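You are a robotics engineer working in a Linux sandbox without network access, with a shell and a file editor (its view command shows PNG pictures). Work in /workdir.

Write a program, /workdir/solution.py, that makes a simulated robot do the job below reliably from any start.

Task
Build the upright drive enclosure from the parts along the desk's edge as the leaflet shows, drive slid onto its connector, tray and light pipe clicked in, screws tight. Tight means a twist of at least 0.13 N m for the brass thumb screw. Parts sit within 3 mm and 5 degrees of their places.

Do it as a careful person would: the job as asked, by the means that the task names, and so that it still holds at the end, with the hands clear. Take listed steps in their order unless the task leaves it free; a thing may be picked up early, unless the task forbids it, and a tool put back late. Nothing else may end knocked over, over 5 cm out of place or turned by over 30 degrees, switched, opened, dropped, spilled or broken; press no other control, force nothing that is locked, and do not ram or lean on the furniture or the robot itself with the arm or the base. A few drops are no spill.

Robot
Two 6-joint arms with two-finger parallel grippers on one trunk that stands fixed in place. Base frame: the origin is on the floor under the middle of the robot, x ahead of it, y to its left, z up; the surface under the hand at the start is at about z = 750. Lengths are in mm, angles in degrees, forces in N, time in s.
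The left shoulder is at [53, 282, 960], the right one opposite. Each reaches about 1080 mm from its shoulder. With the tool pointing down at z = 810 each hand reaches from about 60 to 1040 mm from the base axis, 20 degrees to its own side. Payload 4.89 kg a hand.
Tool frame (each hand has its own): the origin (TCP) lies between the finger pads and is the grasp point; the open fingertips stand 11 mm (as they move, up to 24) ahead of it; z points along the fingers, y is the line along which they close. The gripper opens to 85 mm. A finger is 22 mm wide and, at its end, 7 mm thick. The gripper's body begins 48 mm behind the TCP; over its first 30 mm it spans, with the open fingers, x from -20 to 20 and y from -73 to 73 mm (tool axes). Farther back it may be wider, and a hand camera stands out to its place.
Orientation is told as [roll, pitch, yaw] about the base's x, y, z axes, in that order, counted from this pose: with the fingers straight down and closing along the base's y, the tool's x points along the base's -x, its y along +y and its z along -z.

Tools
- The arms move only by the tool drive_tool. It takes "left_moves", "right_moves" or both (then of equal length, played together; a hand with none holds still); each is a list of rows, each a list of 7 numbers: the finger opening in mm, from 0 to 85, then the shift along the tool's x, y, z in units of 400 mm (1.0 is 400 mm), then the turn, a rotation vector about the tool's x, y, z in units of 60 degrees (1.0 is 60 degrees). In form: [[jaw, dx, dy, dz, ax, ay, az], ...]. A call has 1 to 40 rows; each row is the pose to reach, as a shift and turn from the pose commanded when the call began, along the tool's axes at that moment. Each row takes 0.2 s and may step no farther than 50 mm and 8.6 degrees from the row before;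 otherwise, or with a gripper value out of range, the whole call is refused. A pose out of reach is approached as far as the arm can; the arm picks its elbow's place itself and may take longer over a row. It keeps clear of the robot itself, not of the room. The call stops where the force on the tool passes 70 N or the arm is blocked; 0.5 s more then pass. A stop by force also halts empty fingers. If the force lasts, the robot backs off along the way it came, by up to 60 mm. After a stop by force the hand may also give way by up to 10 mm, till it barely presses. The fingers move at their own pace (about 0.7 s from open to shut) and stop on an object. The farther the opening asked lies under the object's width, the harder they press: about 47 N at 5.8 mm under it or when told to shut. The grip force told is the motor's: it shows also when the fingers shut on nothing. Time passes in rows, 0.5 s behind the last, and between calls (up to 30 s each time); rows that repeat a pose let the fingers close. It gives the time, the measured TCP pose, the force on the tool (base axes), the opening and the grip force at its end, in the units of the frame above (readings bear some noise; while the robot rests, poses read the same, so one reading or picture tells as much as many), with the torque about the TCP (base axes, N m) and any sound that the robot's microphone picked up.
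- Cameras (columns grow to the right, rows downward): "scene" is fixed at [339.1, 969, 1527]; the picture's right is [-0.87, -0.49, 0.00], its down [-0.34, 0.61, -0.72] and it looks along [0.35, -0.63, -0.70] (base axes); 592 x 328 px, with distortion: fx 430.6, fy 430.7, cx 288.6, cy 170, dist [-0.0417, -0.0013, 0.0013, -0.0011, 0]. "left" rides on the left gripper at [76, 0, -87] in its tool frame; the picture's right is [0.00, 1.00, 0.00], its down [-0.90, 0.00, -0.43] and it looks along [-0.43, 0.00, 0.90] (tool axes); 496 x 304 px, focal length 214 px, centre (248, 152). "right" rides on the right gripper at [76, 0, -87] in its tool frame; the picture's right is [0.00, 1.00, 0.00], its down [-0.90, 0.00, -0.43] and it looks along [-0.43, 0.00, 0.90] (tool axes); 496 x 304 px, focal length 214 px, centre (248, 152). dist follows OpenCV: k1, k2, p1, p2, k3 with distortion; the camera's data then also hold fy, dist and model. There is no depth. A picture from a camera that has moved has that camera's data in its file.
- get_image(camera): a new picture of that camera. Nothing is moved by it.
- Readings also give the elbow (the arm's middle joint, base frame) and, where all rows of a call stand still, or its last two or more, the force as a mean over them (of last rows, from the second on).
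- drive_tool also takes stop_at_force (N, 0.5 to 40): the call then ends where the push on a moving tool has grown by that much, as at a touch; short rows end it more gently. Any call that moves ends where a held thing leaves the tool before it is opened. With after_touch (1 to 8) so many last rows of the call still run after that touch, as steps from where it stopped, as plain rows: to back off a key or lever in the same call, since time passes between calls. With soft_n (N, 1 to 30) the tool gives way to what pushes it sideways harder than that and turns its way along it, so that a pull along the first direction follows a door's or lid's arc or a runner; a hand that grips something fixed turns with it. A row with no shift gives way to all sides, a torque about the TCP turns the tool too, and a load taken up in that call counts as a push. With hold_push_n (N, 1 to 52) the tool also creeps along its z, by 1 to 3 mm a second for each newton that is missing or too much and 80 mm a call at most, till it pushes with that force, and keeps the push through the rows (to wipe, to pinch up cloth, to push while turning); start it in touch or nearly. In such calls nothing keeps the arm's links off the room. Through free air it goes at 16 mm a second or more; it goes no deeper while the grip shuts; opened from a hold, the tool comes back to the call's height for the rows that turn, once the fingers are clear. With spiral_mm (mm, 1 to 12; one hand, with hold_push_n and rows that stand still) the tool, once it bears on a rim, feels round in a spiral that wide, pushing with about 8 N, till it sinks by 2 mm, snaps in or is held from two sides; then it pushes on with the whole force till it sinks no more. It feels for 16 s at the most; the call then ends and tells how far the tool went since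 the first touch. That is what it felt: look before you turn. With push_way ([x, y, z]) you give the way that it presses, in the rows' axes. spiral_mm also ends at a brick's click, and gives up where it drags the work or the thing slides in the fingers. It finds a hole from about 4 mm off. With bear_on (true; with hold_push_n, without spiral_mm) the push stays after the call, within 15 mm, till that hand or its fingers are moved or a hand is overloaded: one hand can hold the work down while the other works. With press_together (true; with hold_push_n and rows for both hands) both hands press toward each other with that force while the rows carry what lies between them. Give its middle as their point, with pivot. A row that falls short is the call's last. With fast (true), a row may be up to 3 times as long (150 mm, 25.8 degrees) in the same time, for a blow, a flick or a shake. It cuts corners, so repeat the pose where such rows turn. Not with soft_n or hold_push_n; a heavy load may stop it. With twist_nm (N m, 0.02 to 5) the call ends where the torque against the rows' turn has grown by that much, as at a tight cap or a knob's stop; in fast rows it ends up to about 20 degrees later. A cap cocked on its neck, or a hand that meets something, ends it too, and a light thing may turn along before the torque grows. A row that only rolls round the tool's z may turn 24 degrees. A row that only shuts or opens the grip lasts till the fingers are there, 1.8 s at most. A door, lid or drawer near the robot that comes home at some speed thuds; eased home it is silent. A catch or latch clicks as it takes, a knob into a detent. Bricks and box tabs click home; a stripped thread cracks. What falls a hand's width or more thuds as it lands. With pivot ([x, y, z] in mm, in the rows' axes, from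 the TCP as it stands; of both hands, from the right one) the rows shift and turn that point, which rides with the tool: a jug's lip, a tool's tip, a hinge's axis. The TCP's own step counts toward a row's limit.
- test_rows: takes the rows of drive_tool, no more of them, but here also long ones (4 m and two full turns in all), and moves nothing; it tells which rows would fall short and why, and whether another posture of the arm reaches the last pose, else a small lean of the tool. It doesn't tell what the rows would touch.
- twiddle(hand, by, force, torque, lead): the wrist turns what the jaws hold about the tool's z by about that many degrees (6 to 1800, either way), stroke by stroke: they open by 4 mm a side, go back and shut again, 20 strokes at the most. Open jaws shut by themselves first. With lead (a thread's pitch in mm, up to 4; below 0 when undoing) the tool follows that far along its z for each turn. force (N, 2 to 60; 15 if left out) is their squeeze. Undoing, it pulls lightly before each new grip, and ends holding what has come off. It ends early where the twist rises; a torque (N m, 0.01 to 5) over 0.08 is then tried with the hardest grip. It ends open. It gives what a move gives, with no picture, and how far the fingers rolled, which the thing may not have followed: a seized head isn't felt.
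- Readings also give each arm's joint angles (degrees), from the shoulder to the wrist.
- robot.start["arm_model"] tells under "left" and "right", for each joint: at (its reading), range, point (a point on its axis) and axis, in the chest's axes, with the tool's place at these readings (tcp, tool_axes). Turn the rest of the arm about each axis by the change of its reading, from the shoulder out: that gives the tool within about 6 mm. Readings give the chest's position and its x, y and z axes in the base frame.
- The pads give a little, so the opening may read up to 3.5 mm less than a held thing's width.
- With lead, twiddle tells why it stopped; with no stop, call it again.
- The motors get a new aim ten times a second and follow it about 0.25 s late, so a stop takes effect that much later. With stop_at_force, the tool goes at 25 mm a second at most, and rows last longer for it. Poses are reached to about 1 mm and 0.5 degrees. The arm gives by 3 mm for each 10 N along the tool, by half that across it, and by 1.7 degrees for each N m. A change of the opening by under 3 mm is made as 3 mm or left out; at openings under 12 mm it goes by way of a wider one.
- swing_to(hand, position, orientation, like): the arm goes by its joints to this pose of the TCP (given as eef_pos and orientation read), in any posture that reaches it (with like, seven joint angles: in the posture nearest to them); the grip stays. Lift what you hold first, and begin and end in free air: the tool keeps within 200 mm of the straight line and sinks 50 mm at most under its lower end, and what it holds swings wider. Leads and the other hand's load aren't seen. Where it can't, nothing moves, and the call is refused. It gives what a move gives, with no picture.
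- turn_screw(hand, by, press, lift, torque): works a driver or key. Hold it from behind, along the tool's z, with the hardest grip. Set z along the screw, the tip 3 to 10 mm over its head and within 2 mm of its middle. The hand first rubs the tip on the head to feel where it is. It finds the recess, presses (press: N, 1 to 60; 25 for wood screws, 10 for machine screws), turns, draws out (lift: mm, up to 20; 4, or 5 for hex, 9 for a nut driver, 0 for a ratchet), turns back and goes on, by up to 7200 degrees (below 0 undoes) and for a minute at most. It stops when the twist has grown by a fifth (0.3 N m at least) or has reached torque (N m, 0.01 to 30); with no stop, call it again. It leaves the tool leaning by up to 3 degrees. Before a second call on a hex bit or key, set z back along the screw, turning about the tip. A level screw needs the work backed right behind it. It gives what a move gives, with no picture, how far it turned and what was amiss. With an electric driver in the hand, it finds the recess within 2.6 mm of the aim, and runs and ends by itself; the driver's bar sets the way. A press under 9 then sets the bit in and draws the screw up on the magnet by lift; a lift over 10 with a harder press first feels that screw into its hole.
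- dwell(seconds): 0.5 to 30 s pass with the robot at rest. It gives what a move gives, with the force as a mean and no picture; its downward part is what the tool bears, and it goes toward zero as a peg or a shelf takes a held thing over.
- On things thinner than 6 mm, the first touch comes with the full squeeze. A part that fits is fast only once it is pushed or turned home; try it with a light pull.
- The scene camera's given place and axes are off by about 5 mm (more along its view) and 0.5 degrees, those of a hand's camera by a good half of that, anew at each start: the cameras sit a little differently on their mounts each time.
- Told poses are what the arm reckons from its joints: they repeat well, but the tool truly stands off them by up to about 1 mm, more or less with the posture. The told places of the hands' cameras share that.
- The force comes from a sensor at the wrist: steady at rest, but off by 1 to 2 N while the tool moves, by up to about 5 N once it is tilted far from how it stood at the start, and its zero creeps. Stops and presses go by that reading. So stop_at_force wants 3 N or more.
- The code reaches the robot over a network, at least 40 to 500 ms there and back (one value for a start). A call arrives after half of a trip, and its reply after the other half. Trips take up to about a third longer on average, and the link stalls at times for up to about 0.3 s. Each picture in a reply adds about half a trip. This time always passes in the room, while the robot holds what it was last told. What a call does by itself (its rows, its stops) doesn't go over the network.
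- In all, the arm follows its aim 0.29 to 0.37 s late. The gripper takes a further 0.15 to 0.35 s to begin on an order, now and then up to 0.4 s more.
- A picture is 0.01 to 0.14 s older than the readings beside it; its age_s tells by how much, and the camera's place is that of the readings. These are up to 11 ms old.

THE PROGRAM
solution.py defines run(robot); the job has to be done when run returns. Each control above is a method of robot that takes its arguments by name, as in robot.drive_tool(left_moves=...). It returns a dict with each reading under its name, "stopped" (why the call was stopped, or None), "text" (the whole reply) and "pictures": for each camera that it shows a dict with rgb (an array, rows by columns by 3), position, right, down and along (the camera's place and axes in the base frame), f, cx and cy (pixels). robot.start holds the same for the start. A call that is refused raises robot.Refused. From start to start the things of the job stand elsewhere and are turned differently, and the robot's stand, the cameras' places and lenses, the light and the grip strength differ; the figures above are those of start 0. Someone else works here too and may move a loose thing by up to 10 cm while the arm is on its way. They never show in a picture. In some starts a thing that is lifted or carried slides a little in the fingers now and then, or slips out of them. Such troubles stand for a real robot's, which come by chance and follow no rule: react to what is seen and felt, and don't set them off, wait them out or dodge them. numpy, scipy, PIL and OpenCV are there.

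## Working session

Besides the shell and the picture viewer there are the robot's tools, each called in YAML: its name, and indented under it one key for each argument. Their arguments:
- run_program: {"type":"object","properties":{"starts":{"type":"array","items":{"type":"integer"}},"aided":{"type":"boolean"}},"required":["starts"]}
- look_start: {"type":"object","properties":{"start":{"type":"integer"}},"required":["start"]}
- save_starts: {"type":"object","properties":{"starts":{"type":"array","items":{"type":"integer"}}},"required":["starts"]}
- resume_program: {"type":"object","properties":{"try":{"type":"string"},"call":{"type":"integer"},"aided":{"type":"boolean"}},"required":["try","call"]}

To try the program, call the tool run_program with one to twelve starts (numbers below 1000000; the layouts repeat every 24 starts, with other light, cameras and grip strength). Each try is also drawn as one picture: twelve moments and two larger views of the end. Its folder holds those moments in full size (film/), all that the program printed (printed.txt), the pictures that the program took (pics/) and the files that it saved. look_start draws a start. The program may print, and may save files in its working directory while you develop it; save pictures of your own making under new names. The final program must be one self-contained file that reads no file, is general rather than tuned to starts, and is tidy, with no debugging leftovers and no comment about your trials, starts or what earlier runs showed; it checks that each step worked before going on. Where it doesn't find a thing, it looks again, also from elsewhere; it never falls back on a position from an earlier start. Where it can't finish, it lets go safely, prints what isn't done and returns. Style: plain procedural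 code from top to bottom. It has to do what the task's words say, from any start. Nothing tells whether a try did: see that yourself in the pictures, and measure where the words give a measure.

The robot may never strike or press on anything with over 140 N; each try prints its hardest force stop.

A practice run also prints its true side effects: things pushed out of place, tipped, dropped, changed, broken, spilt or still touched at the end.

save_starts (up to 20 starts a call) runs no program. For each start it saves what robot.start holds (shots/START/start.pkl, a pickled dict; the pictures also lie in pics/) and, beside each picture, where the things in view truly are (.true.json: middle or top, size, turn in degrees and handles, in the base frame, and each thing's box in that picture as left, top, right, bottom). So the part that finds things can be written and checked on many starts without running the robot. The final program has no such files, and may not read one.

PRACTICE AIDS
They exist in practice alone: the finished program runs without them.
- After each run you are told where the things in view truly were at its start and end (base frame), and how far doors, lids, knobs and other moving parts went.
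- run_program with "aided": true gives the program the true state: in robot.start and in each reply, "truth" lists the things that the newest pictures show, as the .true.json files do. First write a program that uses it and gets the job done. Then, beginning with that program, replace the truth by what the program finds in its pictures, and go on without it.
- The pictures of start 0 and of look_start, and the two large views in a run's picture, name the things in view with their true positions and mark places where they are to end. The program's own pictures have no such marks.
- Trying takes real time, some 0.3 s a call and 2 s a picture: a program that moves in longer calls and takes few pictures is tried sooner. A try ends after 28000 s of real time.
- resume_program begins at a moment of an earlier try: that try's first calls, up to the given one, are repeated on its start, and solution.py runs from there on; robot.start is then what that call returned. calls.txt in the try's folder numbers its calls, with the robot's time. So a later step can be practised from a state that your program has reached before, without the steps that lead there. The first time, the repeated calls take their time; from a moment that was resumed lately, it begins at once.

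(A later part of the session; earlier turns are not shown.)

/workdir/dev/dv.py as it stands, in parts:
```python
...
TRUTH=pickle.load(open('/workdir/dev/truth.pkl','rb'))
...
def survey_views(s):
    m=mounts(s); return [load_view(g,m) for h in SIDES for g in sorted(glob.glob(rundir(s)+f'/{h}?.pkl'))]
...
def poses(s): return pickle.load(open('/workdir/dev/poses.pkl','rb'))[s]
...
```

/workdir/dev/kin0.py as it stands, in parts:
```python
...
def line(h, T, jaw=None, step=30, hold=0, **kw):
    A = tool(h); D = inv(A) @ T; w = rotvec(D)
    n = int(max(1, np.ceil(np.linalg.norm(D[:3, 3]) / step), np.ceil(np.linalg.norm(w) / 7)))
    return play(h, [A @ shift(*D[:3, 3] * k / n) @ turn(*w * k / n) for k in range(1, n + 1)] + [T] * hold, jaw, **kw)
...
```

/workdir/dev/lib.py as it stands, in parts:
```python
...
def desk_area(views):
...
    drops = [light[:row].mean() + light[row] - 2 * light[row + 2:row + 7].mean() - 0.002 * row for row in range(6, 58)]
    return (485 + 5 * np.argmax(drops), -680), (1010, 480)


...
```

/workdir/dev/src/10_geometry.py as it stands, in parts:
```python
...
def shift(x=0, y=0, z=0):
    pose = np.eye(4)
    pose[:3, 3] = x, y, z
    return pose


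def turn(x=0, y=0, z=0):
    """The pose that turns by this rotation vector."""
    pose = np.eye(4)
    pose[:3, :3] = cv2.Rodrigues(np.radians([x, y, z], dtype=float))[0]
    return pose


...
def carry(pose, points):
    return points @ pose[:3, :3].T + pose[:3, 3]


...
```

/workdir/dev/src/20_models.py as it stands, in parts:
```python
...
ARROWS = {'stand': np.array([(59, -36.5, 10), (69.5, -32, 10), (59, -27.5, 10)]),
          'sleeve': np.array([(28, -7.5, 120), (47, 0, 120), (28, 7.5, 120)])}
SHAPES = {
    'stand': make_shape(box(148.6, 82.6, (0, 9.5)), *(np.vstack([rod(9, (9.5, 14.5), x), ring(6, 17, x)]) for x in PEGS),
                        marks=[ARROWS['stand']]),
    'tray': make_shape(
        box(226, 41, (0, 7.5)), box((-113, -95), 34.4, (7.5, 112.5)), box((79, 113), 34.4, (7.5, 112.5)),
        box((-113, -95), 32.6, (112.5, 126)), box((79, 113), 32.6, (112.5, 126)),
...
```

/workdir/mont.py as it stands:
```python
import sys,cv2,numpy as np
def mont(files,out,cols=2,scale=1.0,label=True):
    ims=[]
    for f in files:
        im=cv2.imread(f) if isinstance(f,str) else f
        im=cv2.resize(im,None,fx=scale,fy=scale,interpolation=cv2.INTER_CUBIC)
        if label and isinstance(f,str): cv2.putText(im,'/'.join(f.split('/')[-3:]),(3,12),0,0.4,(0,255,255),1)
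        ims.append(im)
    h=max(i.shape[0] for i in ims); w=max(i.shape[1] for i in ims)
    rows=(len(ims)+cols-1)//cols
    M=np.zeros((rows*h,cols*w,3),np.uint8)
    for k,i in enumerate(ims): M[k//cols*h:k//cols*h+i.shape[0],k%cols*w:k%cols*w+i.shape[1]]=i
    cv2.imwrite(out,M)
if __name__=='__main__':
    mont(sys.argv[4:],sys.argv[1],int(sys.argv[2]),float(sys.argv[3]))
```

```bash
cd /workdir && cat dev/src/40_find.py dev/src/50_arm.py
```

```text
# ---------------------------------------------------------------- finding things in pictures

UPRIGHT = np.eye(4)
# The ways in which a part can lie on the desk, and how readily each is believed.
RESTS = {'tray': [(UPRIGHT, 1), (turn(x=91.8), 1), (turn(x=-91.8), 1)],
         'board': [(UPRIGHT, 1), (turn(y=90), 0.7), (turn(x=90), 0.7), (turn(x=-90), 0.7)],
         'wedge': [(UPRIGHT, 1), (turn(y=90), 0.7), (turn(x=90), 0.7)],
         'rail': [(UPRIGHT, 1), (turn(x=90), 1), (turn(x=180), 0.7)],
         'screw': [(UPRIGHT, 1), (turn(y=90), 1), (turn(y=180), 0.7)],
         'pipe': [(turn(y=90), 1), (UPRIGHT, 0.7), (turn(y=180), 0.7)]}
# Spots that tell a part's ends apart, and the mix of colours in which they stand out.
TELLTALES = {'stand': (ARROWS['stand'].mean(axis=0, keepdims=True), (1, -1, 0)),
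             'sleeve': (ARROWS['sleeve'].mean(axis=0, keepdims=True), (1, -1, 0)),
             'drive': (box(70, (-13, -13), (45, 80)), (1, 1, 1)),
             'board': (box((-14, -14), (9, 9), (35, 52)), (0, -1, 0))}


def likeness(rgb, colour):
    """How much pixels look like the colour in any usual light. Grey stands for white and bare metal too."""
    levels = np.log(np.float32(rgb) + 15)
    level = levels @ np.full(3, 1 / 3, np.float32)
    tint = np.einsum('...i,...i', levels, levels) - 3 * level ** 2
    if not np.ptp(colour):
        return np.minimum(1, np.exp(2.2 * (level - 5.3))) * np.exp(-tint / 0.03)
    wanted = np.log(colour + 15)
    wanted -= wanted.mean()
    along = levels @ unit(wanted)
    return (along / norm(wanted)).clip(0, 1) ** 2 * np.exp((along ** 2 - tint) / (0.02 + 0.06 * along ** 2))


def plan_view(views, colour, area, height, cell, screens=()):
    """For each cell of a level area: how far the views agree that it has the colour.

    Screens that are higher or of a like colour are left out.
    """
    plane = np.array([[0, cell, area[0][0]], [cell, 0, area[0][1]], [0, 0, height], [0, 0, 1]])
    size = (np.subtract(area[1], area[0])[::-1] / cell).astype(int)
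    solids = [carry(pose, solid) for shape, pose in screens for solid in shape.solids
              if carry(pose, solid)[:, 2].max() > height or norm(shape.colour - colour) < 70]
    total = 0
    for view in views:
        clear = view.clear.copy()
        for corners in solids:
            pixels, depth = project(view, corners)
            if depth.max() > 25:
                cv2.fillConvexPoly(clear, cv2.convexHull(pixels.round().astype(np.int32)), 0)
        clear = cv2.erode(clear, None).astype(np.float32)
        lens = np.array([[view.f, 0, view.centre[0], 0], [0, view.f, view.centre[1], 0], [0, 0, 1, 0]])
        total += cv2.warpPerspective(np.dstack([likeness(view.rgb, colour) * clear, clear]), lens @ inv(view.pose) @ plane,
                                     size, flags=cv2.INTER_LINEAR | cv2.WARP_INVERSE_MAP)
    total += 0.05 * cv2.GaussianBlur(total, None, 20 / cell)
    return total[..., 0] / (total[..., 1] + 1e-4)


def disc(radius):
    return cv2.getStructuringElement(cv2.MORPH_ELLIPSE, (2 * radius + 1,) * 2)


def resting(kind, rest, x=0, y=0, yaw=0):
    """The pose of a part that lies on the desk in that way, with its middle over (x, y)."""
    middle, foot = carry(rest, SHAPES[kind].middle), carry(rest, SHAPES[kind].corners)[:, 2].min()
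    return shift(x, y, DESK) @ turn(z=yaw) @ shift(-middle[0], -middle[1], -foot) @ rest


def outlines(kind, rest, views, area, screens, count):
    """The poses at which the outline of the part's top best fits a patch of its colour, with their scores."""
    shape, pose = SHAPES[kind], resting(kind, rest)
    cell = 1.5 if shape.radius < 20 else 2 + shape.radius // 100
    top = DESK + 5 if kind == 'leaflet' else carry(pose, shape.corners)[:, 2].max()
    half = int((norm(carry(pose, shape.corners)[:, :2], axis=1).max()) / cell) + 8
    grid = np.mgrid[-half:half + 1, -half:half + 1, 0:7].transpose(1, 2, 3, 0) * (cell, cell, -1.8) + (0, 0, top - 1)
    inside = (distance(shape, carry(inv(pose), grid.reshape(-1, 3))) < 0).reshape(grid.shape[:3]).any(axis=2)
    inside = inside.astype(np.float32)
    around = cv2.dilate(inside, disc(7)) - cv2.dilate(inside, disc(1))
    template = inside / inside.sum() - 1.25 * around / around.sum()
    layer = plan_view(views, shape.colour, np.add(area, [[-half * cell], [half * cell]]), top - 1, cell, screens)
    scores, yaws = np.zeros((2, *layer[half:-half, half:-half].shape))
    period = next(90 * turns for turns in (1, 2, 4) if abs(np.rot90(inside, turns) - inside).sum() < 0.02 * inside.sum())
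    for yaw in np.arange(0, period, min(15, 150 / half)):
        turned = cv2.warpAffine(template, cv2.getRotationMatrix2D((half, half), yaw, 1), template.shape)
        score = cv2.filter2D(layer, -1, turned)[half:-half, half:-half]
        yaws[score > scores] = yaw
        scores = np.maximum(scores, score)
    peaks = np.argwhere((scores == cv2.dilate(scores, np.ones((15, 15)))) & (scores > 0.05))
    peaks = sorted(map(tuple, peaks), key=lambda peak: -scores[peak])[:count]
    return [(scores[peak], resting(kind, rest, *(area[0] + cell * np.array(peak)), yaws[peak])) for peak in peaks]


def right_way_round(kind, pose, views):
    """The pose, or the same turned end for end, whichever shows the part's telltale."""
    def contrast(candidate):
        spots, mix = TELLTALES[kind]
        spots, seen = carry(candidate, spots), []
        for view in views:
            open_to_view = in_sight(view, spots) & ~screened((SHAPES[kind], candidate), view.pose[:3, 3], spots, -0.05)
            seen += list(colours_at(view.rgb, project(view, spots)[0][None])[0, open_to_view] @ mix)
        return np.mean(seen) if seen else np.nan

    flipped = pose @ turn(z=180)
    if kind == 'leaflet':
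        return pose if pose[0, 1] > 0 else flipped
    return flipped if kind in TELLTALES and contrast(flipped) > contrast(pose) else pose


def refined(kind, pose, views, spread, screens):
    """The pose fitted to the views, and how well it fits."""
    motion, match = fit([(SHAPES[kind], pose)], views, shift(*carry(pose, SHAPES[kind].middle)), spread, screens)
    return motion @ pose, match


def desk_area(views):
    """The corners of the stretch of desk within reach. It begins where the light floor gives way to its dark top."""
    light = np.median(plan_view(views, SHAPES['leaflet'].colour, ((450, -400), (780, 400)), DESK, 5), axis=1)
    drops = [light[:row].mean() + light[row] - 2 * light[row + 2:row + 7].mean() - 0.002 * row for row in range(6, 58)]
    return (485 + 5 * np.argmax(drops), -680), (1010, 480)


def find(kind, views, area, screens):
    """The likeliest pose of such a part within the area, and its score."""
    best = None, 0
    for rest, odds in RESTS.get(kind, [(UPRIGHT, 1)]):
        for score, pose in outlines('drive holder' if kind == 'drive' else kind, rest, views, area, screens, 4):
            score *= odds
            if score > best[1]:
                spread = 3, 3, 4, 0.3, 0.3, 200 / norm(np.ptp(carry(rest, SHAPES[kind].corners), axis=0)[:2]) + 1
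                pose, _ = refined(kind, shift(z=2) @ right_way_round(kind, pose, views), views, spread, screens)
                pose, match = refined(kind, right_way_round(kind, pose, views), views, (1.5, 1.5, 1.5, 1, 1, 2), screens)
                best = max(best, (pose, score * match), key=lambda found: found[1])
    return best


# ---------------------------------------------------------------- what is known, and moving the arms

class Setback(Exception):
    """A step did not go as planned."""


state = SimpleNamespace()
SHOULDER = np.array([60, 420, 960])
JOINT_RANGES = np.array([(-165, 165), (-90, 108), (10, 160), (-60, 268), (20, 160), (-171, 171)])


def tool(side):
    roll, pitch, yaw = state.reading[side + '_orientation']
    return shift(*state.reading[side + '_eef_pos']) @ turn(z=yaw) @ turn(y=pitch) @ turn(x=roll) @ DOWN


def opening(side):
    return state.reading[side + '_gripper_width']


def force(side):
    return np.array(state.reading[side + '_force'])


def other(side):
    return 'right' if side == 'left' else 'left'


def held(side):
    return next((thing for thing in state.things if thing.hand == side), None)


def body(thing):
    return SHAPES[thing.kind], thing.pose


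def note(reading):
    """Takes in a reply of the robot; held things have moved with their hands."""
    state.reading = reading
    for thing in state.things:
        if thing.hand:
            thing.pose = tool(thing.hand) @ thing.in_hand
    return reading


def mirrored(side, pose):
    mirror = np.diag([1, SIDES[side], 1, 1])
    return mirror @ pose @ mirror


def links(side, angles):
    """Poses of the forearm, the two wrist housings and the tool."""
    forearm = shift(*SHOULDER) @ turn(z=-angles[0]) @ turn(y=angles[1]) @ shift(z=425) @ turn(y=angles[2])
    inner = forearm @ shift(y=-134, z=392) @ turn(y=-angles[3])
    outer = inner @ shift(100) @ turn(x=angles[4] - 90)
    hand = outer @ turn(z=angles[5]) @ DOWN @ shift(z=242)
    return [mirrored(side, pose) for pose in (forearm, inner @ turn(y=90), outer, hand)]


def joints(side, pose):
    """The joint angles that put the tool at the pose, or None where it is out of reach."""
    pose = mirrored(side, pose)
    x, y, z = pose[:3, 3] - 242 * pose[:3, 2] - SHOULDER
    if np.hypot(x, y) < 250:
        return None
    out = np.sqrt(x * x + y * y - 134 ** 2)
    pan = np.arctan2(-134, out) - np.arctan2(y, x)
    axes = turn(z=np.degrees(pan)) @ pose @ DOWN
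    pitch, roll, spin = np.arctan2(axes[0, 2], axes[2, 2]), np.arccos(axes[1, 2].clip(-1, 1)), np.arctan2(*axes[1, :2])
    out, z = out - 100 * np.cos(pitch), z + 100 * np.sin(pitch)
    elbow = np.arccos(np.clip((out * out + z * z - 425 ** 2 - 392 ** 2) / (2 * 425 * 392), -1, 1))
    lift = np.arctan2(out, z) - np.arctan2(392 * np.sin(elbow), 425 + 392 * np.cos(elbow))
    angles = np.degrees([pan, lift, elbow, lift + elbow - pitch, roll, spin])
    return angles if ((angles > JOINT_RANGES[:, 0]) & (angles < JOINT_RANGES[:, 1])).all() else None


def arm_bodies(side, pose, width):
    angles = joints(side, pose)
    arm = [] if angles is None else zip((FOREARM, WRIST, WRIST), links(side, angles))
    return [*hand_bodies(pose, width), *arm]


def lowest(bodies):
    return min(carry(pose, shape.corners)[:, 2].min() for shape, pose in bodies)


def on_desk(*but):
    """The bodies of all things that no hand holds, but for the given ones."""
    return [body(thing) for thing in state.things if not thing.hand and not any(thing is each for each in but)]


def arm_gap(side, pose, width, obstacles):
    """The room that the arm has at the pose. All but the fingers stay above the height of desk clutter."""
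    if joints(side, pose) is None:
        return -np.inf
    jaws, *rest = arm_bodies(side, pose, width)
    room = min(lowest(rest) - DESK - 25, 12 * (lowest([jaws]) - DESK - 0.5))
    return room if room < 0 else min(room, gap([jaws], obstacles), gap(rest, obstacles, 15) - 3)


def drive(side, poses, **options):
    """Moves the tool through the poses. Gives the reason if it was stopped."""
    for first in range(0, len(poses), 40):
        origin = inv(tool(side))
        rows = [[float(state.jaws[side]), *(step_of(origin @ pose) / np.repeat((400, 60), 3)).tolist()]
                for pose in poses[first:first + 40]]
        if note(state.robot.drive_tool(**{side + '_moves': rows}, **options))['stopped']:
            break
    return state.reading['stopped']


def straight(start, goal, stride):
    step = step_of(inv(start) @ goal)
    count = int(max(norm(step[:3]) / stride, norm(step[3:]) / 7)) + 1
    return [start @ nudge(step * (row + 1) / count) for row in range(count)]


def move(side, goal, stride=15, **options):
    return drive(side, straight(tool(side), goal, stride), **options)


def set_jaws(side, width):
    state.jaws[side] = width
    drive(side, [tool(side)] * 4)


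def settle(side, goal, point):
    """Brings a point that rides with the tool, told as it lies at the goal, as near to its place as the arm can."""
    for tolerance in 0.25, 0.3, 0.35, 0.45, 0.6:
        error = point - carry(tool(side) @ inv(goal), point)
        if norm(turn_of(inv(tool(side)) @ goal)) > 0.2 + tolerance:
            move(side, goal, 5)
        elif norm(error * (1, 1, 0.5)) > tolerance:
            move(side, shift(*error) @ tool(side), 5)


def raised(side, pose, height):
    """The pose lifted to the height, and drawn toward the shoulder as far as the reach demands."""
    inward = unit((SHOULDER * (1, SIDES[side], 1) - pose[:3, 3]) * (1, 1, 0))
    poses = (shift(*pull * inward) @ shift(z=max(0, height - pose[2, 3])) @ pose for pull in range(0, 200, 15))
    return next((pose for pose in poses if joints(side, pose) is not None), pose)


def swing(side, start, goal):
    """Poses along which the joints turn evenly."""
    first, last = joints(side, start), joints(side, goal)
    count = int(norm((last - first) / (2, 2, 3.5, 5, 6, 7)) + 1)
    share = np.linspace(0, 1, count + 3)[1:]
    poses = [start] + [links(side, first + (last - first) * part)[-1] for part in share]
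    return [pose for a, b in zip(poses, poses[1:]) for pose in straight(a, b, 40)]


def rest_pose(side):
    return shift(450, 470 * SIDES[side], 1080) @ DOWN


def route(side, goal, obstacles):
    """A way to the goal on which the arm and its load touch nothing, or None."""
    start, load = tool(side), held(side)
    width = max(opening(side), state.jaws[side])

    def room(pose):
        cargo = [(SHAPES[load.kind], pose @ load.in_hand)] if load else []
        return min(arm_gap(side, pose, width, obstacles), gap(cargo, obstacles),
                   lowest(cargo + hand_bodies(pose, width)) - DESK - 25)

    if joints(side, goal) is None or room(goal) < 0:
        return None
    needed = min(10, room(start) - 1, room(goal) - 1)
    for height in 0, max(start[2, 3], goal[2, 3]), 940, 1000, 1060, 1120, 1190:
        up, over = raised(side, start, height), raised(side, goal, height)
        if joints(side, up) is not None:
            poses = straight(start, up, 25) + swing(side, up, over) + straight(over, goal, 25)
            if all(room(pose) >= needed for pose in poses):
                return poses
    return None


def travel(side, goal):
    """Goes to the goal through free air; the other arm makes way where it has to."""
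    def with_other_arm():
        load = held(other(side))
        return (on_desk() + arm_bodies(other(side), tool(other(side)), opening(other(side)))
                + ([body(load)] if load else []))

    poses = route(side, goal, with_other_arm())
    if poses is None:
        raise Setback(f'the {side} arm has no free way')
    if drive(side, poses):
        raise Setback(f'the {side} arm was stopped on its way')


def rest(side):
    if norm((tool(side) - rest_pose(side))[:3, 3]) > 10:
        travel(side, rest_pose(side))


def look(side):
    """Takes a picture with the hand's camera."""
    picture = state.robot.get_image(camera=side)['pictures'][side]
    hand = tool(side)
    axes = Rotation.from_matrix(np.array([picture[axis] for axis in ('right', 'down', 'along')]).T)
    hand[:3, :3] = axes.as_matrix() @ CAMERA[:3, :3].T
    return make_view(np.asarray(picture['rgb'], np.uint8), hand, state.mounts[side], opening(side),
                     picture['f'], np.array([picture['cx'], picture['cy']]) - 0.5)
```

```bash
cd /workdir && cat dev/dv.py dev/x_base.py dev/t_find.py dev/build.sh dev/py dev/sub.py; ls dev runs | head -120
```

```text
import os; os.environ['OPENBLAS_NUM_THREADS']='1'
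import sys,pickle,glob,time; sys.path[:0]=['/workdir/dev','/workdir']
open('/workdir/dev/lib.py','w').write(''.join(open(f).read() for f in sorted(glob.glob('/workdir/dev/src/*.py'))))
import lib
from lib import *
from mont import mont
np.set_printoptions(precision=2,suppress=True,linewidth=220)
cv2.setNumThreads(1)
def rundir(s): return f'/workdir/runs/{"011" if s<12 else "012"}_start{s}'
TRUTH=pickle.load(open('/workdir/dev/truth.pkl','rb'))
def load_view(f,mount=None,reading=True):
    d=pickle.load(open(f,'rb')); (h,c),=d['pictures'].items(); r=d.get('last',{h+'_gripper_width':85}); reading=reading and 'last' in d
    T=shift(*c['position']); T[:3,:3]=Rotation.from_matrix(np.array([c['right'],c['down'],c['along']]).T).as_matrix()
    tool=T@inv(lib.CAMERA); w=r[h+'_gripper_width']
    if reading: tool[:3,3]=r[h+'_eef_pos']
    return SimpleNamespace(**vars(make_view(c['rgb'],tool,mount[h] if mount else lib.CAMERA,w,c['f'],np.array([c['cx'],c['cy']])-0.5)),told=T,w=w,side=h,name=f.split('/')[-1][:-4],last=r,truth=d.get('truth'))
def overlay(view,bodies,K=4,screens=(),pad=12,gain=1.3,size=None,centre=None):
    P=project(view,visible_edges(bodies,view,screens)[0])[0]
    if not len(P): return None
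    lo=np.maximum(P.min(0)-pad,0).astype(int); hi=np.minimum(P.max(0)+pad,(496,304)).astype(int)
    if centre is not None:
        c=project(view,np.array(centre,float))[0]; lo=np.maximum(c-pad,0).astype(int); hi=np.minimum(c+pad,(496,304)).astype(int)
        if (hi-lo).min()<5: return None
    if size: K=min(size[0]/(hi-lo)[0],size[1]/(hi-lo)[1])
    im=cv2.resize(np.clip(view.rgb[lo[1]:hi[1],lo[0]:hi[0],::-1]*float(gain),0,255).astype(np.uint8),None,fx=K,fy=K,interpolation=cv2.INTER_CUBIC)
    for p in P: cv2.circle(im,tuple(np.round(((p-lo+0.5)*K-0.5)*8).astype(int)),8,(255,0,255),-1,cv2.LINE_AA,3)
    im=im[::-1,::-1].copy(); cv2.putText(im,getattr(view,'name',''),(3,12),0,0.45,(0,255,255),1)
    return im
def ortho(view,P,u,v,K=8):
    U,V=np.meshgrid(np.arange(u[0],u[1],1/K),np.arange(v[1],v[0],-1/K))
    px,_=project(view,carry(P,np.dstack([U,V,0*U])))
    return colours_at(view.rgb.astype(np.float32),px)
def gridded(im,u,v,K=8,gain=1.5,grid=10):
    im=np.clip(im[:,:,::-1]*float(gain),0,255).astype(np.uint8).copy()
    for a in range(int(np.ceil(u[0]/grid))*grid,int(u[1]),grid):
        cv2.putText(im,str(a),(int((a-u[0])*K)-8,10),0,0.35,(0,255,255),1)
        for b in range(int(np.ceil(v[0]/grid))*grid,int(v[1]),grid):
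            cv2.drawMarker(im,(int((a-u[0])*K),int((v[1]-b)*K)),(0,255,255),0,4)
            cv2.putText(im,str(b),(0,int((v[1]-b)*K)+4),0,0.35,(0,255,255),1)
    return im
def mounts(s):
    f=f'/workdir/v/mount{s}.pkl'
    if not os.path.exists(f):
        pickle.dump({h:calibrate([load_view(g) for g in sorted(glob.glob(rundir(s)+f'/{h}?.pkl'))]) for h in SIDES},open(f,'wb'))
    return pickle.load(open(f,'rb'))
def survey_views(s):
    m=mounts(s); return [load_view(g,m) for h in SIDES for g in sorted(glob.glob(rundir(s)+f'/{h}?.pkl'))]
def run_views(run,pat='*'):
    d=glob.glob(f'/workdir/runs/{run}*')[0]; m=mounts(int(d.split('start')[1]))
    return [load_view(g,m) for p in pat.split() for g in sorted(glob.glob(f'{d}/{p}.pkl'))]
NAMES={'enclosure stand':'stand','upright tray':'tray','damper pad':'pad','bridge board':'board','archive drive':'drive','locking wedge':'wedge','drive rail':'rail','upright sleeve':'sleeve','brass thumb screw':'screw','light pipe':'pipe','rail holder':'rail holder','enclosure parts holder':'parts holder','archive drive holder':'drive holder'}
def guesses(t):
    k=NAMES[t['name']]; sh=SHAPES[k]; C=shift(*t['centre'][:2],np.mean([t['centre'][2],np.mean(t['foot_top_z'])])); y=t['yaw']; B=shift(*-sh.middle)
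    if k in('board','drive'): return [C@turn(z=y-90)@B]
    if t['tilt']<30: return [C@turn(z=y)@B]
    if k in('tray','rail'): return [C@turn(z=y)@turn(x=sg*t['tilt'])@B for sg in(1,-1)]
    return [C@turn(z=a)@turn(y=t['tilt'])@B for a in range(0,360,20)]
def fit_truth(t,V,screens=()):
    k=NAMES[t['name']]; sh=SHAPES[k]; R=[]
    for g in guesses(t):
        mo,m=fit([(sh,g)],V,shift(*carry(g,sh.middle)),(1,1,1,2,2,6 if k=='pipe' else 1),screens); R.append((m,0,mo@g,g))
    return max(R,key=lambda r:r[0])
def poses(s): return pickle.load(open('/workdir/dev/poses.pkl','rb'))[s]
def pose_of(s,k,i=0): return [P for n,P in poses(s) if n==k][i]
def refit(k,P,V,sp=(1,1,1,.3,.3,1),screens=()):
    mo,m=fit([(SHAPES[k],P)],V,shift(*carry(P,SHAPES[k].middle)),sp,screens); return mo@P,m
def profile(V,P,a,b,u,v,ru,rv,K=20):
    """cross-section: mean edge strength of the line a-b (part frame) shifted by u,v over views"""
    U,W=np.meshgrid(np.arange(*ru,1/K),np.arange(rv[1],rv[0],-1/K)); acc=0
    for view in V:
        im=0
        for t in np.linspace(0,1,25):
            pts=np.array(a)+(np.subtract(b,a))*t+U[...,None]*u+W[...,None]*v
            im=im+colours_at(16*np.sqrt(view.rgb.astype(np.float32)+10),project(view,carry(P,pts))[0])/25
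        im=cv2.GaussianBlur(im,(0,0),2)
        g=np.sqrt((np.gradient(im,axis=0)**2+np.gradient(im,axis=1)**2).sum(2))*K
        acc=acc+g/(g+25)
    return np.repeat((acc/acc.max()*255)[...,None],3,2)
def crop(view,c,r,size=400,gain=1.5):
    c=np.array(c,float); px,d=project(view,c); k=r*view.f/d
    U,W=np.meshgrid(np.linspace(k,-k,size),np.linspace(k,-k,size))
    im=np.clip(colours_at(view.rgb.astype(np.float32),np.dstack([U,W])+px)[:,:,::-1]/255,0,1)**(1/gain)*255
    im=im.astype(np.uint8).copy(); cv2.putText(im,getattr(view,'name',''),(3,12),0,0.45,(0,255,255),1); return im
def xview(run,n):
    f=sorted(glob.glob(f'/workdir/runs/{run}*/v{n}*.pkl'))[0]; v=SimpleNamespace(**pickle.load(open(f,'rb'))); v.hand=hand_bodies(v.tool,v.w)[:1]
    v.things=[SimpleNamespace(**t) for t in v.things]; return v
def thing(v,k,i=0): return [t for t in v.things if t.kind==k][i]
# ---- dev harness
import pickle, os, sys
np.set_printoptions(precision=2, suppress=True, linewidth=200)
class Spy:
    def __init__(s, robot, n=0): s.r = robot; s.n = n; s.start = robot.start; s.Refused = robot.Refused
    def __getattr__(s, k):
        def f(**kw):
            s.n += 1; r = getattr(s.r, k)(**kw); s.truth = r.get('truth'); return r
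        return f
_look = look
def look(side, name=''):
    v = _look(side); v.name = f'{state.robot.n:03d}{name}'
    pickle.dump(dict({k: x for k, x in vars(v).items() if k != 'hand'}, w=opening(side), side=side, truth=state.robot.truth, things=[dict(vars(t)) for t in state.things]), open(f'v{v.name}.pkl', 'wb'))
    return v
def mark(tag):
    print('MARK', tag, state.robot.n)
    pickle.dump({k: v for k, v in vars(state).items() if k not in ('robot', 'reading')} | {'n': state.robot.n}, open(f'mark_{tag}.pkl', 'wb'))
def begin(robot, s=None, resume=None):
    state.robot = Spy(robot); state.reading = robot.start
    if resume:
        d = pickle.load(open('/workdir/runs/' + resume, 'rb')); vars(state).update(d); state.robot.n = d['n']; return
    state.jaws = dict(left=85, right=85); state.mounts = pickle.load(open(f'/workdir/v/mount{s}.pkl', 'rb'))
    state.things = [SimpleNamespace(kind=k, pose=P, hand=None, seat=None) for k, P in pickle.load(open('/workdir/dev/poses.pkl', 'rb'))[s]]
    t = [t for t in pickle.load(open('/workdir/dev/truth.pkl', 'rb'))[s] if t['name'] == 'enclosure leaflet'][0]
    state.things.append(SimpleNamespace(kind='leaflet', pose=shift(*t['centre'][:2], 750) @ turn(z=t['yaw']), hand=None, seat=None))
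def tell(tag, h):
    r = state.reading
    extra = [l for l in r['text'].split('\n') if not l.startswith(('left_', 'right_', 'chest', 't:')) and 'joints allow' not in l]; extra = [l.replace('the force on the tool changed by as much as was asked; the commanded pose now lies on the row'+chr(39)+'s line, as far along as the tool got', 'force') for l in extra]
    print(state.robot.n, tag, r['t'], r[h + '_eef_pos'], r[h + '_orientation'], 'F', r[h + '_force'], r[h + '_torque'], 'w', r[h + '_gripper_width'], r[h + '_finger_force'], *extra)
def the(k, i=0): return [t for t in state.things if t.kind == k][i]
def refit(things, side, sp=(2, 2, .7, .3, .3, 1.5), name='', v=None):
    v = v or look(side, name); F = shift(*carry(things[0].pose, SHAPES[things[0].kind].middle))
    mo, m = fit([body(t) for t in things], [v], F, sp, [body(t) for t in state.things if not any(t is u for u in things)])
    print('  refit', v.name, things[0].kind, step_of(inv(F) @ mo @ F), round(m, 2))
    for t in things: t.pose = mo @ t.pose
    return v
def inhand(side, v=None):
    t = held(side); v = v or look(side, '_held'); mo, m = fit([body(t)], [v], tool(side), (1, .4, 1, .3, 1.5, .3), on_desk())
    print('  inhand', v.name, step_of(inv(tool(side)) @ mo @ tool(side)), round(m, 2)); t.pose = mo @ t.pose; t.in_hand = inv(tool(side)) @ t.pose
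    return v
def G(p, yaw, w, lean=0): return shift(*p) @ turn(z=yaw) @ turn(y=-lean) @ DOWN @ shift(z=-fingertip(w))
def xpick(side, t, g, w, slack=14, up=40, back=60, squeeze=None):
    state.jaws[side] = w + slack; travel(side, t.pose @ g @ shift(z=-back)); refit([t], side)
    T = t.pose @ g; move(side, T @ shift(z=-15)); settle(side, T @ shift(z=-15), T[:3, 3]); move(side, tool(side) @ shift(z=15), 5, stop_at_force=6)
    set_jaws(side, 0 if squeeze is None else w - squeeze); tell('gripped', side)
    I = inv(tool(side)) @ t.pose @ g; t.in_hand = shift(I[0, 3], 0, I[2, 3]) @ turn(y=turn_of(I)[1]) @ inv(g); t.hand = side
    move(side, shift(z=up) @ tool(side), 8); tell('lifted', side); inhand(side)
def xdrop(side, w, back=50):
    t = held(side); t.hand = None; set_jaws(side, w); tell('released', side); move(side, tool(side) @ shift(z=-back), 10)
def rel(t, base): return step_of(inv(base.pose) @ t.pose)
def xhover(side, seat, base, h, sp=(2, 2, .7, .3, .3, 1.5), point=(0, 0, 0), far=None):
    t = held(side)
    if far is not None:
        travel(side, base[0].pose @ shift(*far) @ seat @ inv(t.in_hand)); v = refit(base, side, sp); inhand(side, v)
    P = base[0].pose @ shift(z=h) @ seat; assert joints(side, P @ inv(t.in_hand)) is not None; move(side, P @ inv(t.in_hand), 10); settle(side, P @ inv(t.in_hand), carry(P, np.array(point)))
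    print('  aligned', step_of(inv(base[0].pose @ seat) @ t.pose))
def down(side, d, f=5, stride=3): move(side, shift(z=-d) @ tool(side), stride, stop_at_force=f); tell('down', side)
def push(side, n, rows=8, **kw): drive(side, [tool(side)] * rows, hold_push_n=n, push_way=(tool(side)[:3, :3].T @ kw.pop('way', (0, 0, -1))).tolist(), **kw); tell('push', side)
def tru(*names):
    for t in state.robot.truth or []:
        if any(n in t['name'] for n in names) and 'size' in t: print('    true', t['name'], t['centre'], t['yaw'], t['tilt'], t['foot_top_z'])
def best(side, t, gs, w):
    return max(gs, key=lambda g: min(arm_gap(side, t.pose @ g @ shift(z=-b), w + 14, on_desk(t)) for b in (0, 30, 60)) - 0.01 * abs(turn_of(t.pose @ g @ DOWN)[2]))
def eye_pose(side, point, yaw, dist, off=0, tilt=0):
    """camera looks at the point from `dist`, `off` degrees from the vertical on the camera's side, tool vertical"""
    T = turn(z=yaw) @ turn(y=-tilt) @ DOWN; e = np.array(point) + dist * (turn(z=yaw) @ turn(y=-off))[:3, 2]
    return shift(*(e - (T @ CAMERA)[:3, 3])) @ T
def refit2(things, V, sp=(2, 2, .7, .1, .1, 1.5)):
    F = shift(*carry(things[0].pose, SHAPES[things[0].kind].middle))
    mo, m = fit([body(t) for t in things], V, F, sp, [body(t) for t in state.things if not any(t is u for u in things) and not t.hand])
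    print('  refit2', [v.name for v in V], things[0].kind, step_of(inv(F) @ mo @ F), round(m, 2))
    for t in things: t.pose = mo @ t.pose
from dv import *
ORDER=['sleeve','leaflet','tray','board','rail','wedge','parts holder','stand','drive','drive holder','rail holder','screw','screw','pad','pad','pad','pipe']
def err(k,P,s):
    best=None
    if k=='leaflet':
        t=[t for t in TRUTH[s] if t['name']=='enclosure leaflet'][0]; T=[shift(*t['centre'][:2],750)@turn(z=t['yaw'])]
    else: T=[Q for n,Q in poses(s) if n==k]
    Q=min(T,key=lambda Q:norm((Q-P)[:3,3])); m=SHAPES[k].middle if k!='leaflet' else np.array([210,-96,0]); d=norm(carry(P,m)-carry(Q,m))
    n={'pad':4,'screw':360,'pipe':360,'wedge':2,'rail':2}.get(k,2 if 'holder' in k else 1)
    a=min(norm(turn_of(inv(Q)@P@turn(z=360*i/n))) for i in range(n)); return d,a
if __name__=='__main__':
  for s in map(int,sys.argv[1:]):
    V=survey_views(s); B=[]; out=[]; t0=time.time(); A=desk_area(V); out.append('%d,%d'%A[0])
    for k in ORDER:
        if k=='drive holder' and P is not None: P,sc=P@shift(z=-4),0
        else: P,sc=find(k,V,A if k!='leaflet' else (A[0],(1030,900)),B)
        if P is None: out.append(f'{k} NONE'); continue
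        B.append((SHAPES[k],P)); d,a=err(k,P,s); out.append(f'{k[:3]}{k[-1]} {sc:.2f}'+(f' !!{d:.0f}mm {a:.0f}deg' if d>3 or a>5 else ''))
    print(s,round(time.time()-t0),'|'.join(out),flush=True)
#!/bin/bash
# build.sh [extra files] -> dev/lib.py (sources only) and solution.py (sources + extras)
cd /workdir; cat dev/src/*.py > dev/lib.py; cat dev/src/*.py "$@" > solution.py
#!/bin/bash
cd /workdir; PYTHONDONTWRITEBYTECODE=1 PYTHONPATH=$PYTHONPATH:/workdir/dev exec python3 "$@"
def sub(p,*pairs):
    import glob
    p=p if p.startswith('/') else glob.glob('/workdir/dev/src/'+p+'*')[0]
    s=open(p).read()
    for a,b in zip(pairs[::2],pairs[1::2]):
        assert a in s,(p,a); s=s.replace(a,b)
    open(p,'w').write(s)
dev:
ba.py
base.py
build.sh
dim_tray.py
dims.py
dv.py
fit_truth.py
kin0.py
lib.py
ortho.py
plan_view.py
poses.pkl
py
sr.py
src
sub.py
t1.py
t2.py
t3.py
t4.py
t5.py
t_cand.py
t_find.py
truth.pkl
truth.py
x1.py
x10.py
x11.py
x2.py
x3.py
x4.py
x5.py
x6.py
x7.py
x8.py
x9.py
x9b.py
x_base.py

runs:
002_start1
004_start0
005_start0
006_start7
007_start19
008_start19
009_start19
010_start19
011_start0
011_start1
011_start10
011_start11
011_start2
011_start3
011_start4
011_start5
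011_start6
011_start7
011_start8
011_start9
012_start12
012_start13
012_start14
012_start15
012_start16
012_start17
012_start18
012_start19
012_start20
012_start21
012_start22
012_start23
013_start18
014_start18
015_start18
016_start18
017_start18
018_start18
019_start18
020_start18
021_start18
022_start18
023_start18
024_start18
025_start18
026_start18
```

View /workdir/start0/pics/000_scene.png

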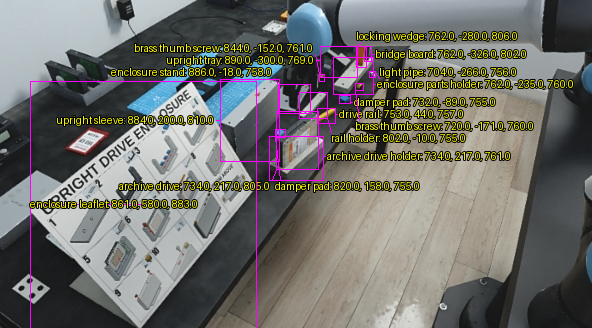

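```bash
cd /workdir && cat dev/x1.py dev/x5.py dev/x10.py | head -150; cat > dev/lay.py <<'EOF'
from dv import *
def things_of(s):
    T=[SimpleNamespace(kind=k,pose=P.copy(),hand=None,seat=None) for k,P in poses(s)]
    t=[t for t in TRUTH[s] if t['name']=='enclosure leaflet'][0]
    T.append(SimpleNamespace(kind='leaflet',pose=shift(*t['centre'][:2],750)@turn(z=t['yaw']),hand=None,seat=None)); return T
def draw(things,title='',front=None,K=0.42,extra=()):
    im=np.full((int(520*K),int(1500*K),3),40,np.uint8)
    px=lambda p:np.c_[(780-p[:,1])*K,(1060-p[:,0])*K].round().astype(np.int32)
    for x in range(600,1050,100): cv2.line(im,*map(tuple,px(np.array([[x,780],[x,-720]]))),(70,70,70),1)
    for y in range(-600,700,200): cv2.line(im,*map(tuple,px(np.array([[540,y],[1060,y]]))),(70,70,70) if y else (120,120,120),1)
    if front: cv2.line(im,*map(tuple,px(np.array([[front,780],[front,-720]]))),(0,0,255),1)
    for sh,P,k in sorted([(SHAPES[t.kind],t.pose,t.kind) for t in things],key=lambda b:carry(b[1],b[0].corners)[:,2].max()):
        for so in sh.solids:
            h=cv2.convexHull(px(carry(P,so))); cv2.fillConvexPoly(im,h,[int(c) for c in sh.colour[::-1]*(0.6 if 'holder' in k or k=='leaflet' else 1)]); cv2.polylines(im,[h],True,(0,0,0))
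        if k in ARROWS: cv2.fillConvexPoly(im,px(carry(P,ARROWS[k])),(0,0,255))
    for sh,P in extra:
        for so in sh.solids: cv2.polylines(im,[cv2.convexHull(px(carry(P,so)))],True,(255,0,255))
    cv2.putText(im,title,(3,14),0,0.5,(0,255,255),1); return im
def sheet(ims,out,cols=3):
    ims=ims+[ims[0]*0]*(-len(ims)%cols); cv2.imwrite(out,np.vstack([np.hstack([np.pad(i,((2,2),(2,2),(0,0))) for i in ims[r:r+cols]]) for r in range(0,len(ims),cols)]))
if __name__=='__main__':
    fr={s:desk_area(survey_views(s))[0][0] for s in range(24)}; pickle.dump(fr,open('dev/front.pkl','wb'))
    sheet([draw(things_of(s),str(s),fr[s]) for s in range(24)],'v/lay.png')
EOF
dev/py dev/lay.py
```

```text
def run(robot):
    begin(robot, 18); R, L = 'right', 'left'
    rest(L); stand, tray = the('stand'), the('tray')
    xpick(R, stand, G((15, 0, 9.5), 90, 8), 8)
    site = shift(822, -15, 750) @ turn(z=-90)
    travel(R, shift(z=40) @ site @ inv(stand.in_hand)); move(R, shift(z=-32) @ tool(R), 8); down(R, 12); print(step_of(stand.pose)); xdrop(R, 25)
    mark('stand')
    xpick(R, tray, G((8, 0, 10), 0, 34.4), 34.4, back=50)
    xhover(R, shift(z=8), [stand], 14, far=(0, 0, 40))
    v = refit([stand], R); inhand(R, v); xhover(R, shift(z=8), [stand], 12)
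    down(R, 16); print(rel(tray, stand)); push(R, 20); print(rel(tray, stand)); push(R, 45); print(rel(tray, stand))
    push(R, 2); xdrop(R, 48); refit([tray], R); refit([stand], R); print(rel(tray, stand))
    mark('tray')
def run(robot):
    begin(robot, resume='017_start18/mark_drive.pkl'); R, L = 'right', 'left'
    stand, tray, d = the('stand'), the('tray'), the('drive'); base = [tray, stand, the('board'), d] + [the('pad', i) for i in range(3)]
    d.pose = tray.pose @ shift(-9, 0, 14)
    rest(L); w = the('wedge')
    xpick(R, w, G((0, 0, 92), 0, 24, -22), 24, up=60)
    seat = shift(-88.8, 0, 8)
    travel(R, tray.pose @ shift(0, -70, 130) @ seat @ inv(w.in_hand)); v = refit(base, R); inhand(R, v)
    xhover(R, seat, base, 123); v = refit(base, R); xhover(R, seat, base, 122)
    down(R, 88, 6, 5); print(rel(w, tray)); xdrop(R, 40, 50); w.pose = tray.pose @ seat
    v = refit(base, R); refit([w], R, (1, 1.5, 3, 1, 1, 2), v=v); print(rel(w, tray)); tru('wedge', 'upright tray'); base.append(w); mark('wedge')
    r = the('rail'); g = G((10, 0, 2), 180, 12, 10); xpick(R, r, g, 12, up=160)
    seat = shift(-14.7, 6.6, 115.6)
    travel(R, tray.pose @ shift(0, -40, 60) @ seat @ inv(r.in_hand)); v = refit(base, R); inhand(R, v); refit([d], R, (.5, .5, .3, .5, .1, .3), v=v)
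    xhover(R, seat, base, 25); v = refit(base, R); inhand(R, v); xhover(R, seat, base, 8); mark('rail_over')
    down(R, 12, 5, 2); print(rel(r, tray)); look(R); tru('drive rail', 'archive drive')
    push(R, 15, 10, spiral_mm=3); print(rel(r, tray)); look(R); tru('drive rail', 'archive drive')
    push(R, 1, 4); xdrop(R, 30, 50);  v = refit(base, R); refit([r], R, (1.5, 1.5, 1.5, 2, 2, 2), v=v); print(rel(r, tray)); tru('drive rail', 'archive drive'); mark('rail')
def run(robot):
    begin(robot, resume='017_start18/mark_drive_down.pkl'); R, L = 'right', 'left'
    stand, tray = the('stand'), the('tray'); base = [tray, stand, the('board')] + [the('pad', i) for i in range(3)]; d = the('drive')
    state.jaws[R] = 50; g = G((100, 0, 112), 180, 32.6, 30); travel(R, tray.pose @ g @ shift(z=-60)); old = [t.pose for t in base]; v = refit(base, R)
    move(R, tray.pose @ g, 8, stop_at_force=6); settle(R, tray.pose @ g, (tray.pose @ g)[:3, 3]); set_jaws(R, 0); tell('hold', R)
    for t, P in zip(base, old): t.pose = P
    mark('held'); T0 = tool(L); R0 = tool(R)
    for n in 5, 10, 14, 18, 22, 26, 30, 35, 40:
        T = tool(L); a = turn_of(inv(T) @ T0)[1]; way = (T[:3, :3].T @ tray.pose[:3, 0]).tolist()
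        drive(L, [T @ turn(y=(a + 0.4 * np.sign(way[0])) * min(1, i / 4)) for i in range(1, 11)], hold_push_n=n, push_way=way); tell('push', L)
        print('   ', rel(d, tray), (tool(R) - R0)[:3, 3], force(R))
        if 'snap' in state.reading['text']: break
    look(R); tru('archive drive', 'upright tray', 'board')
```

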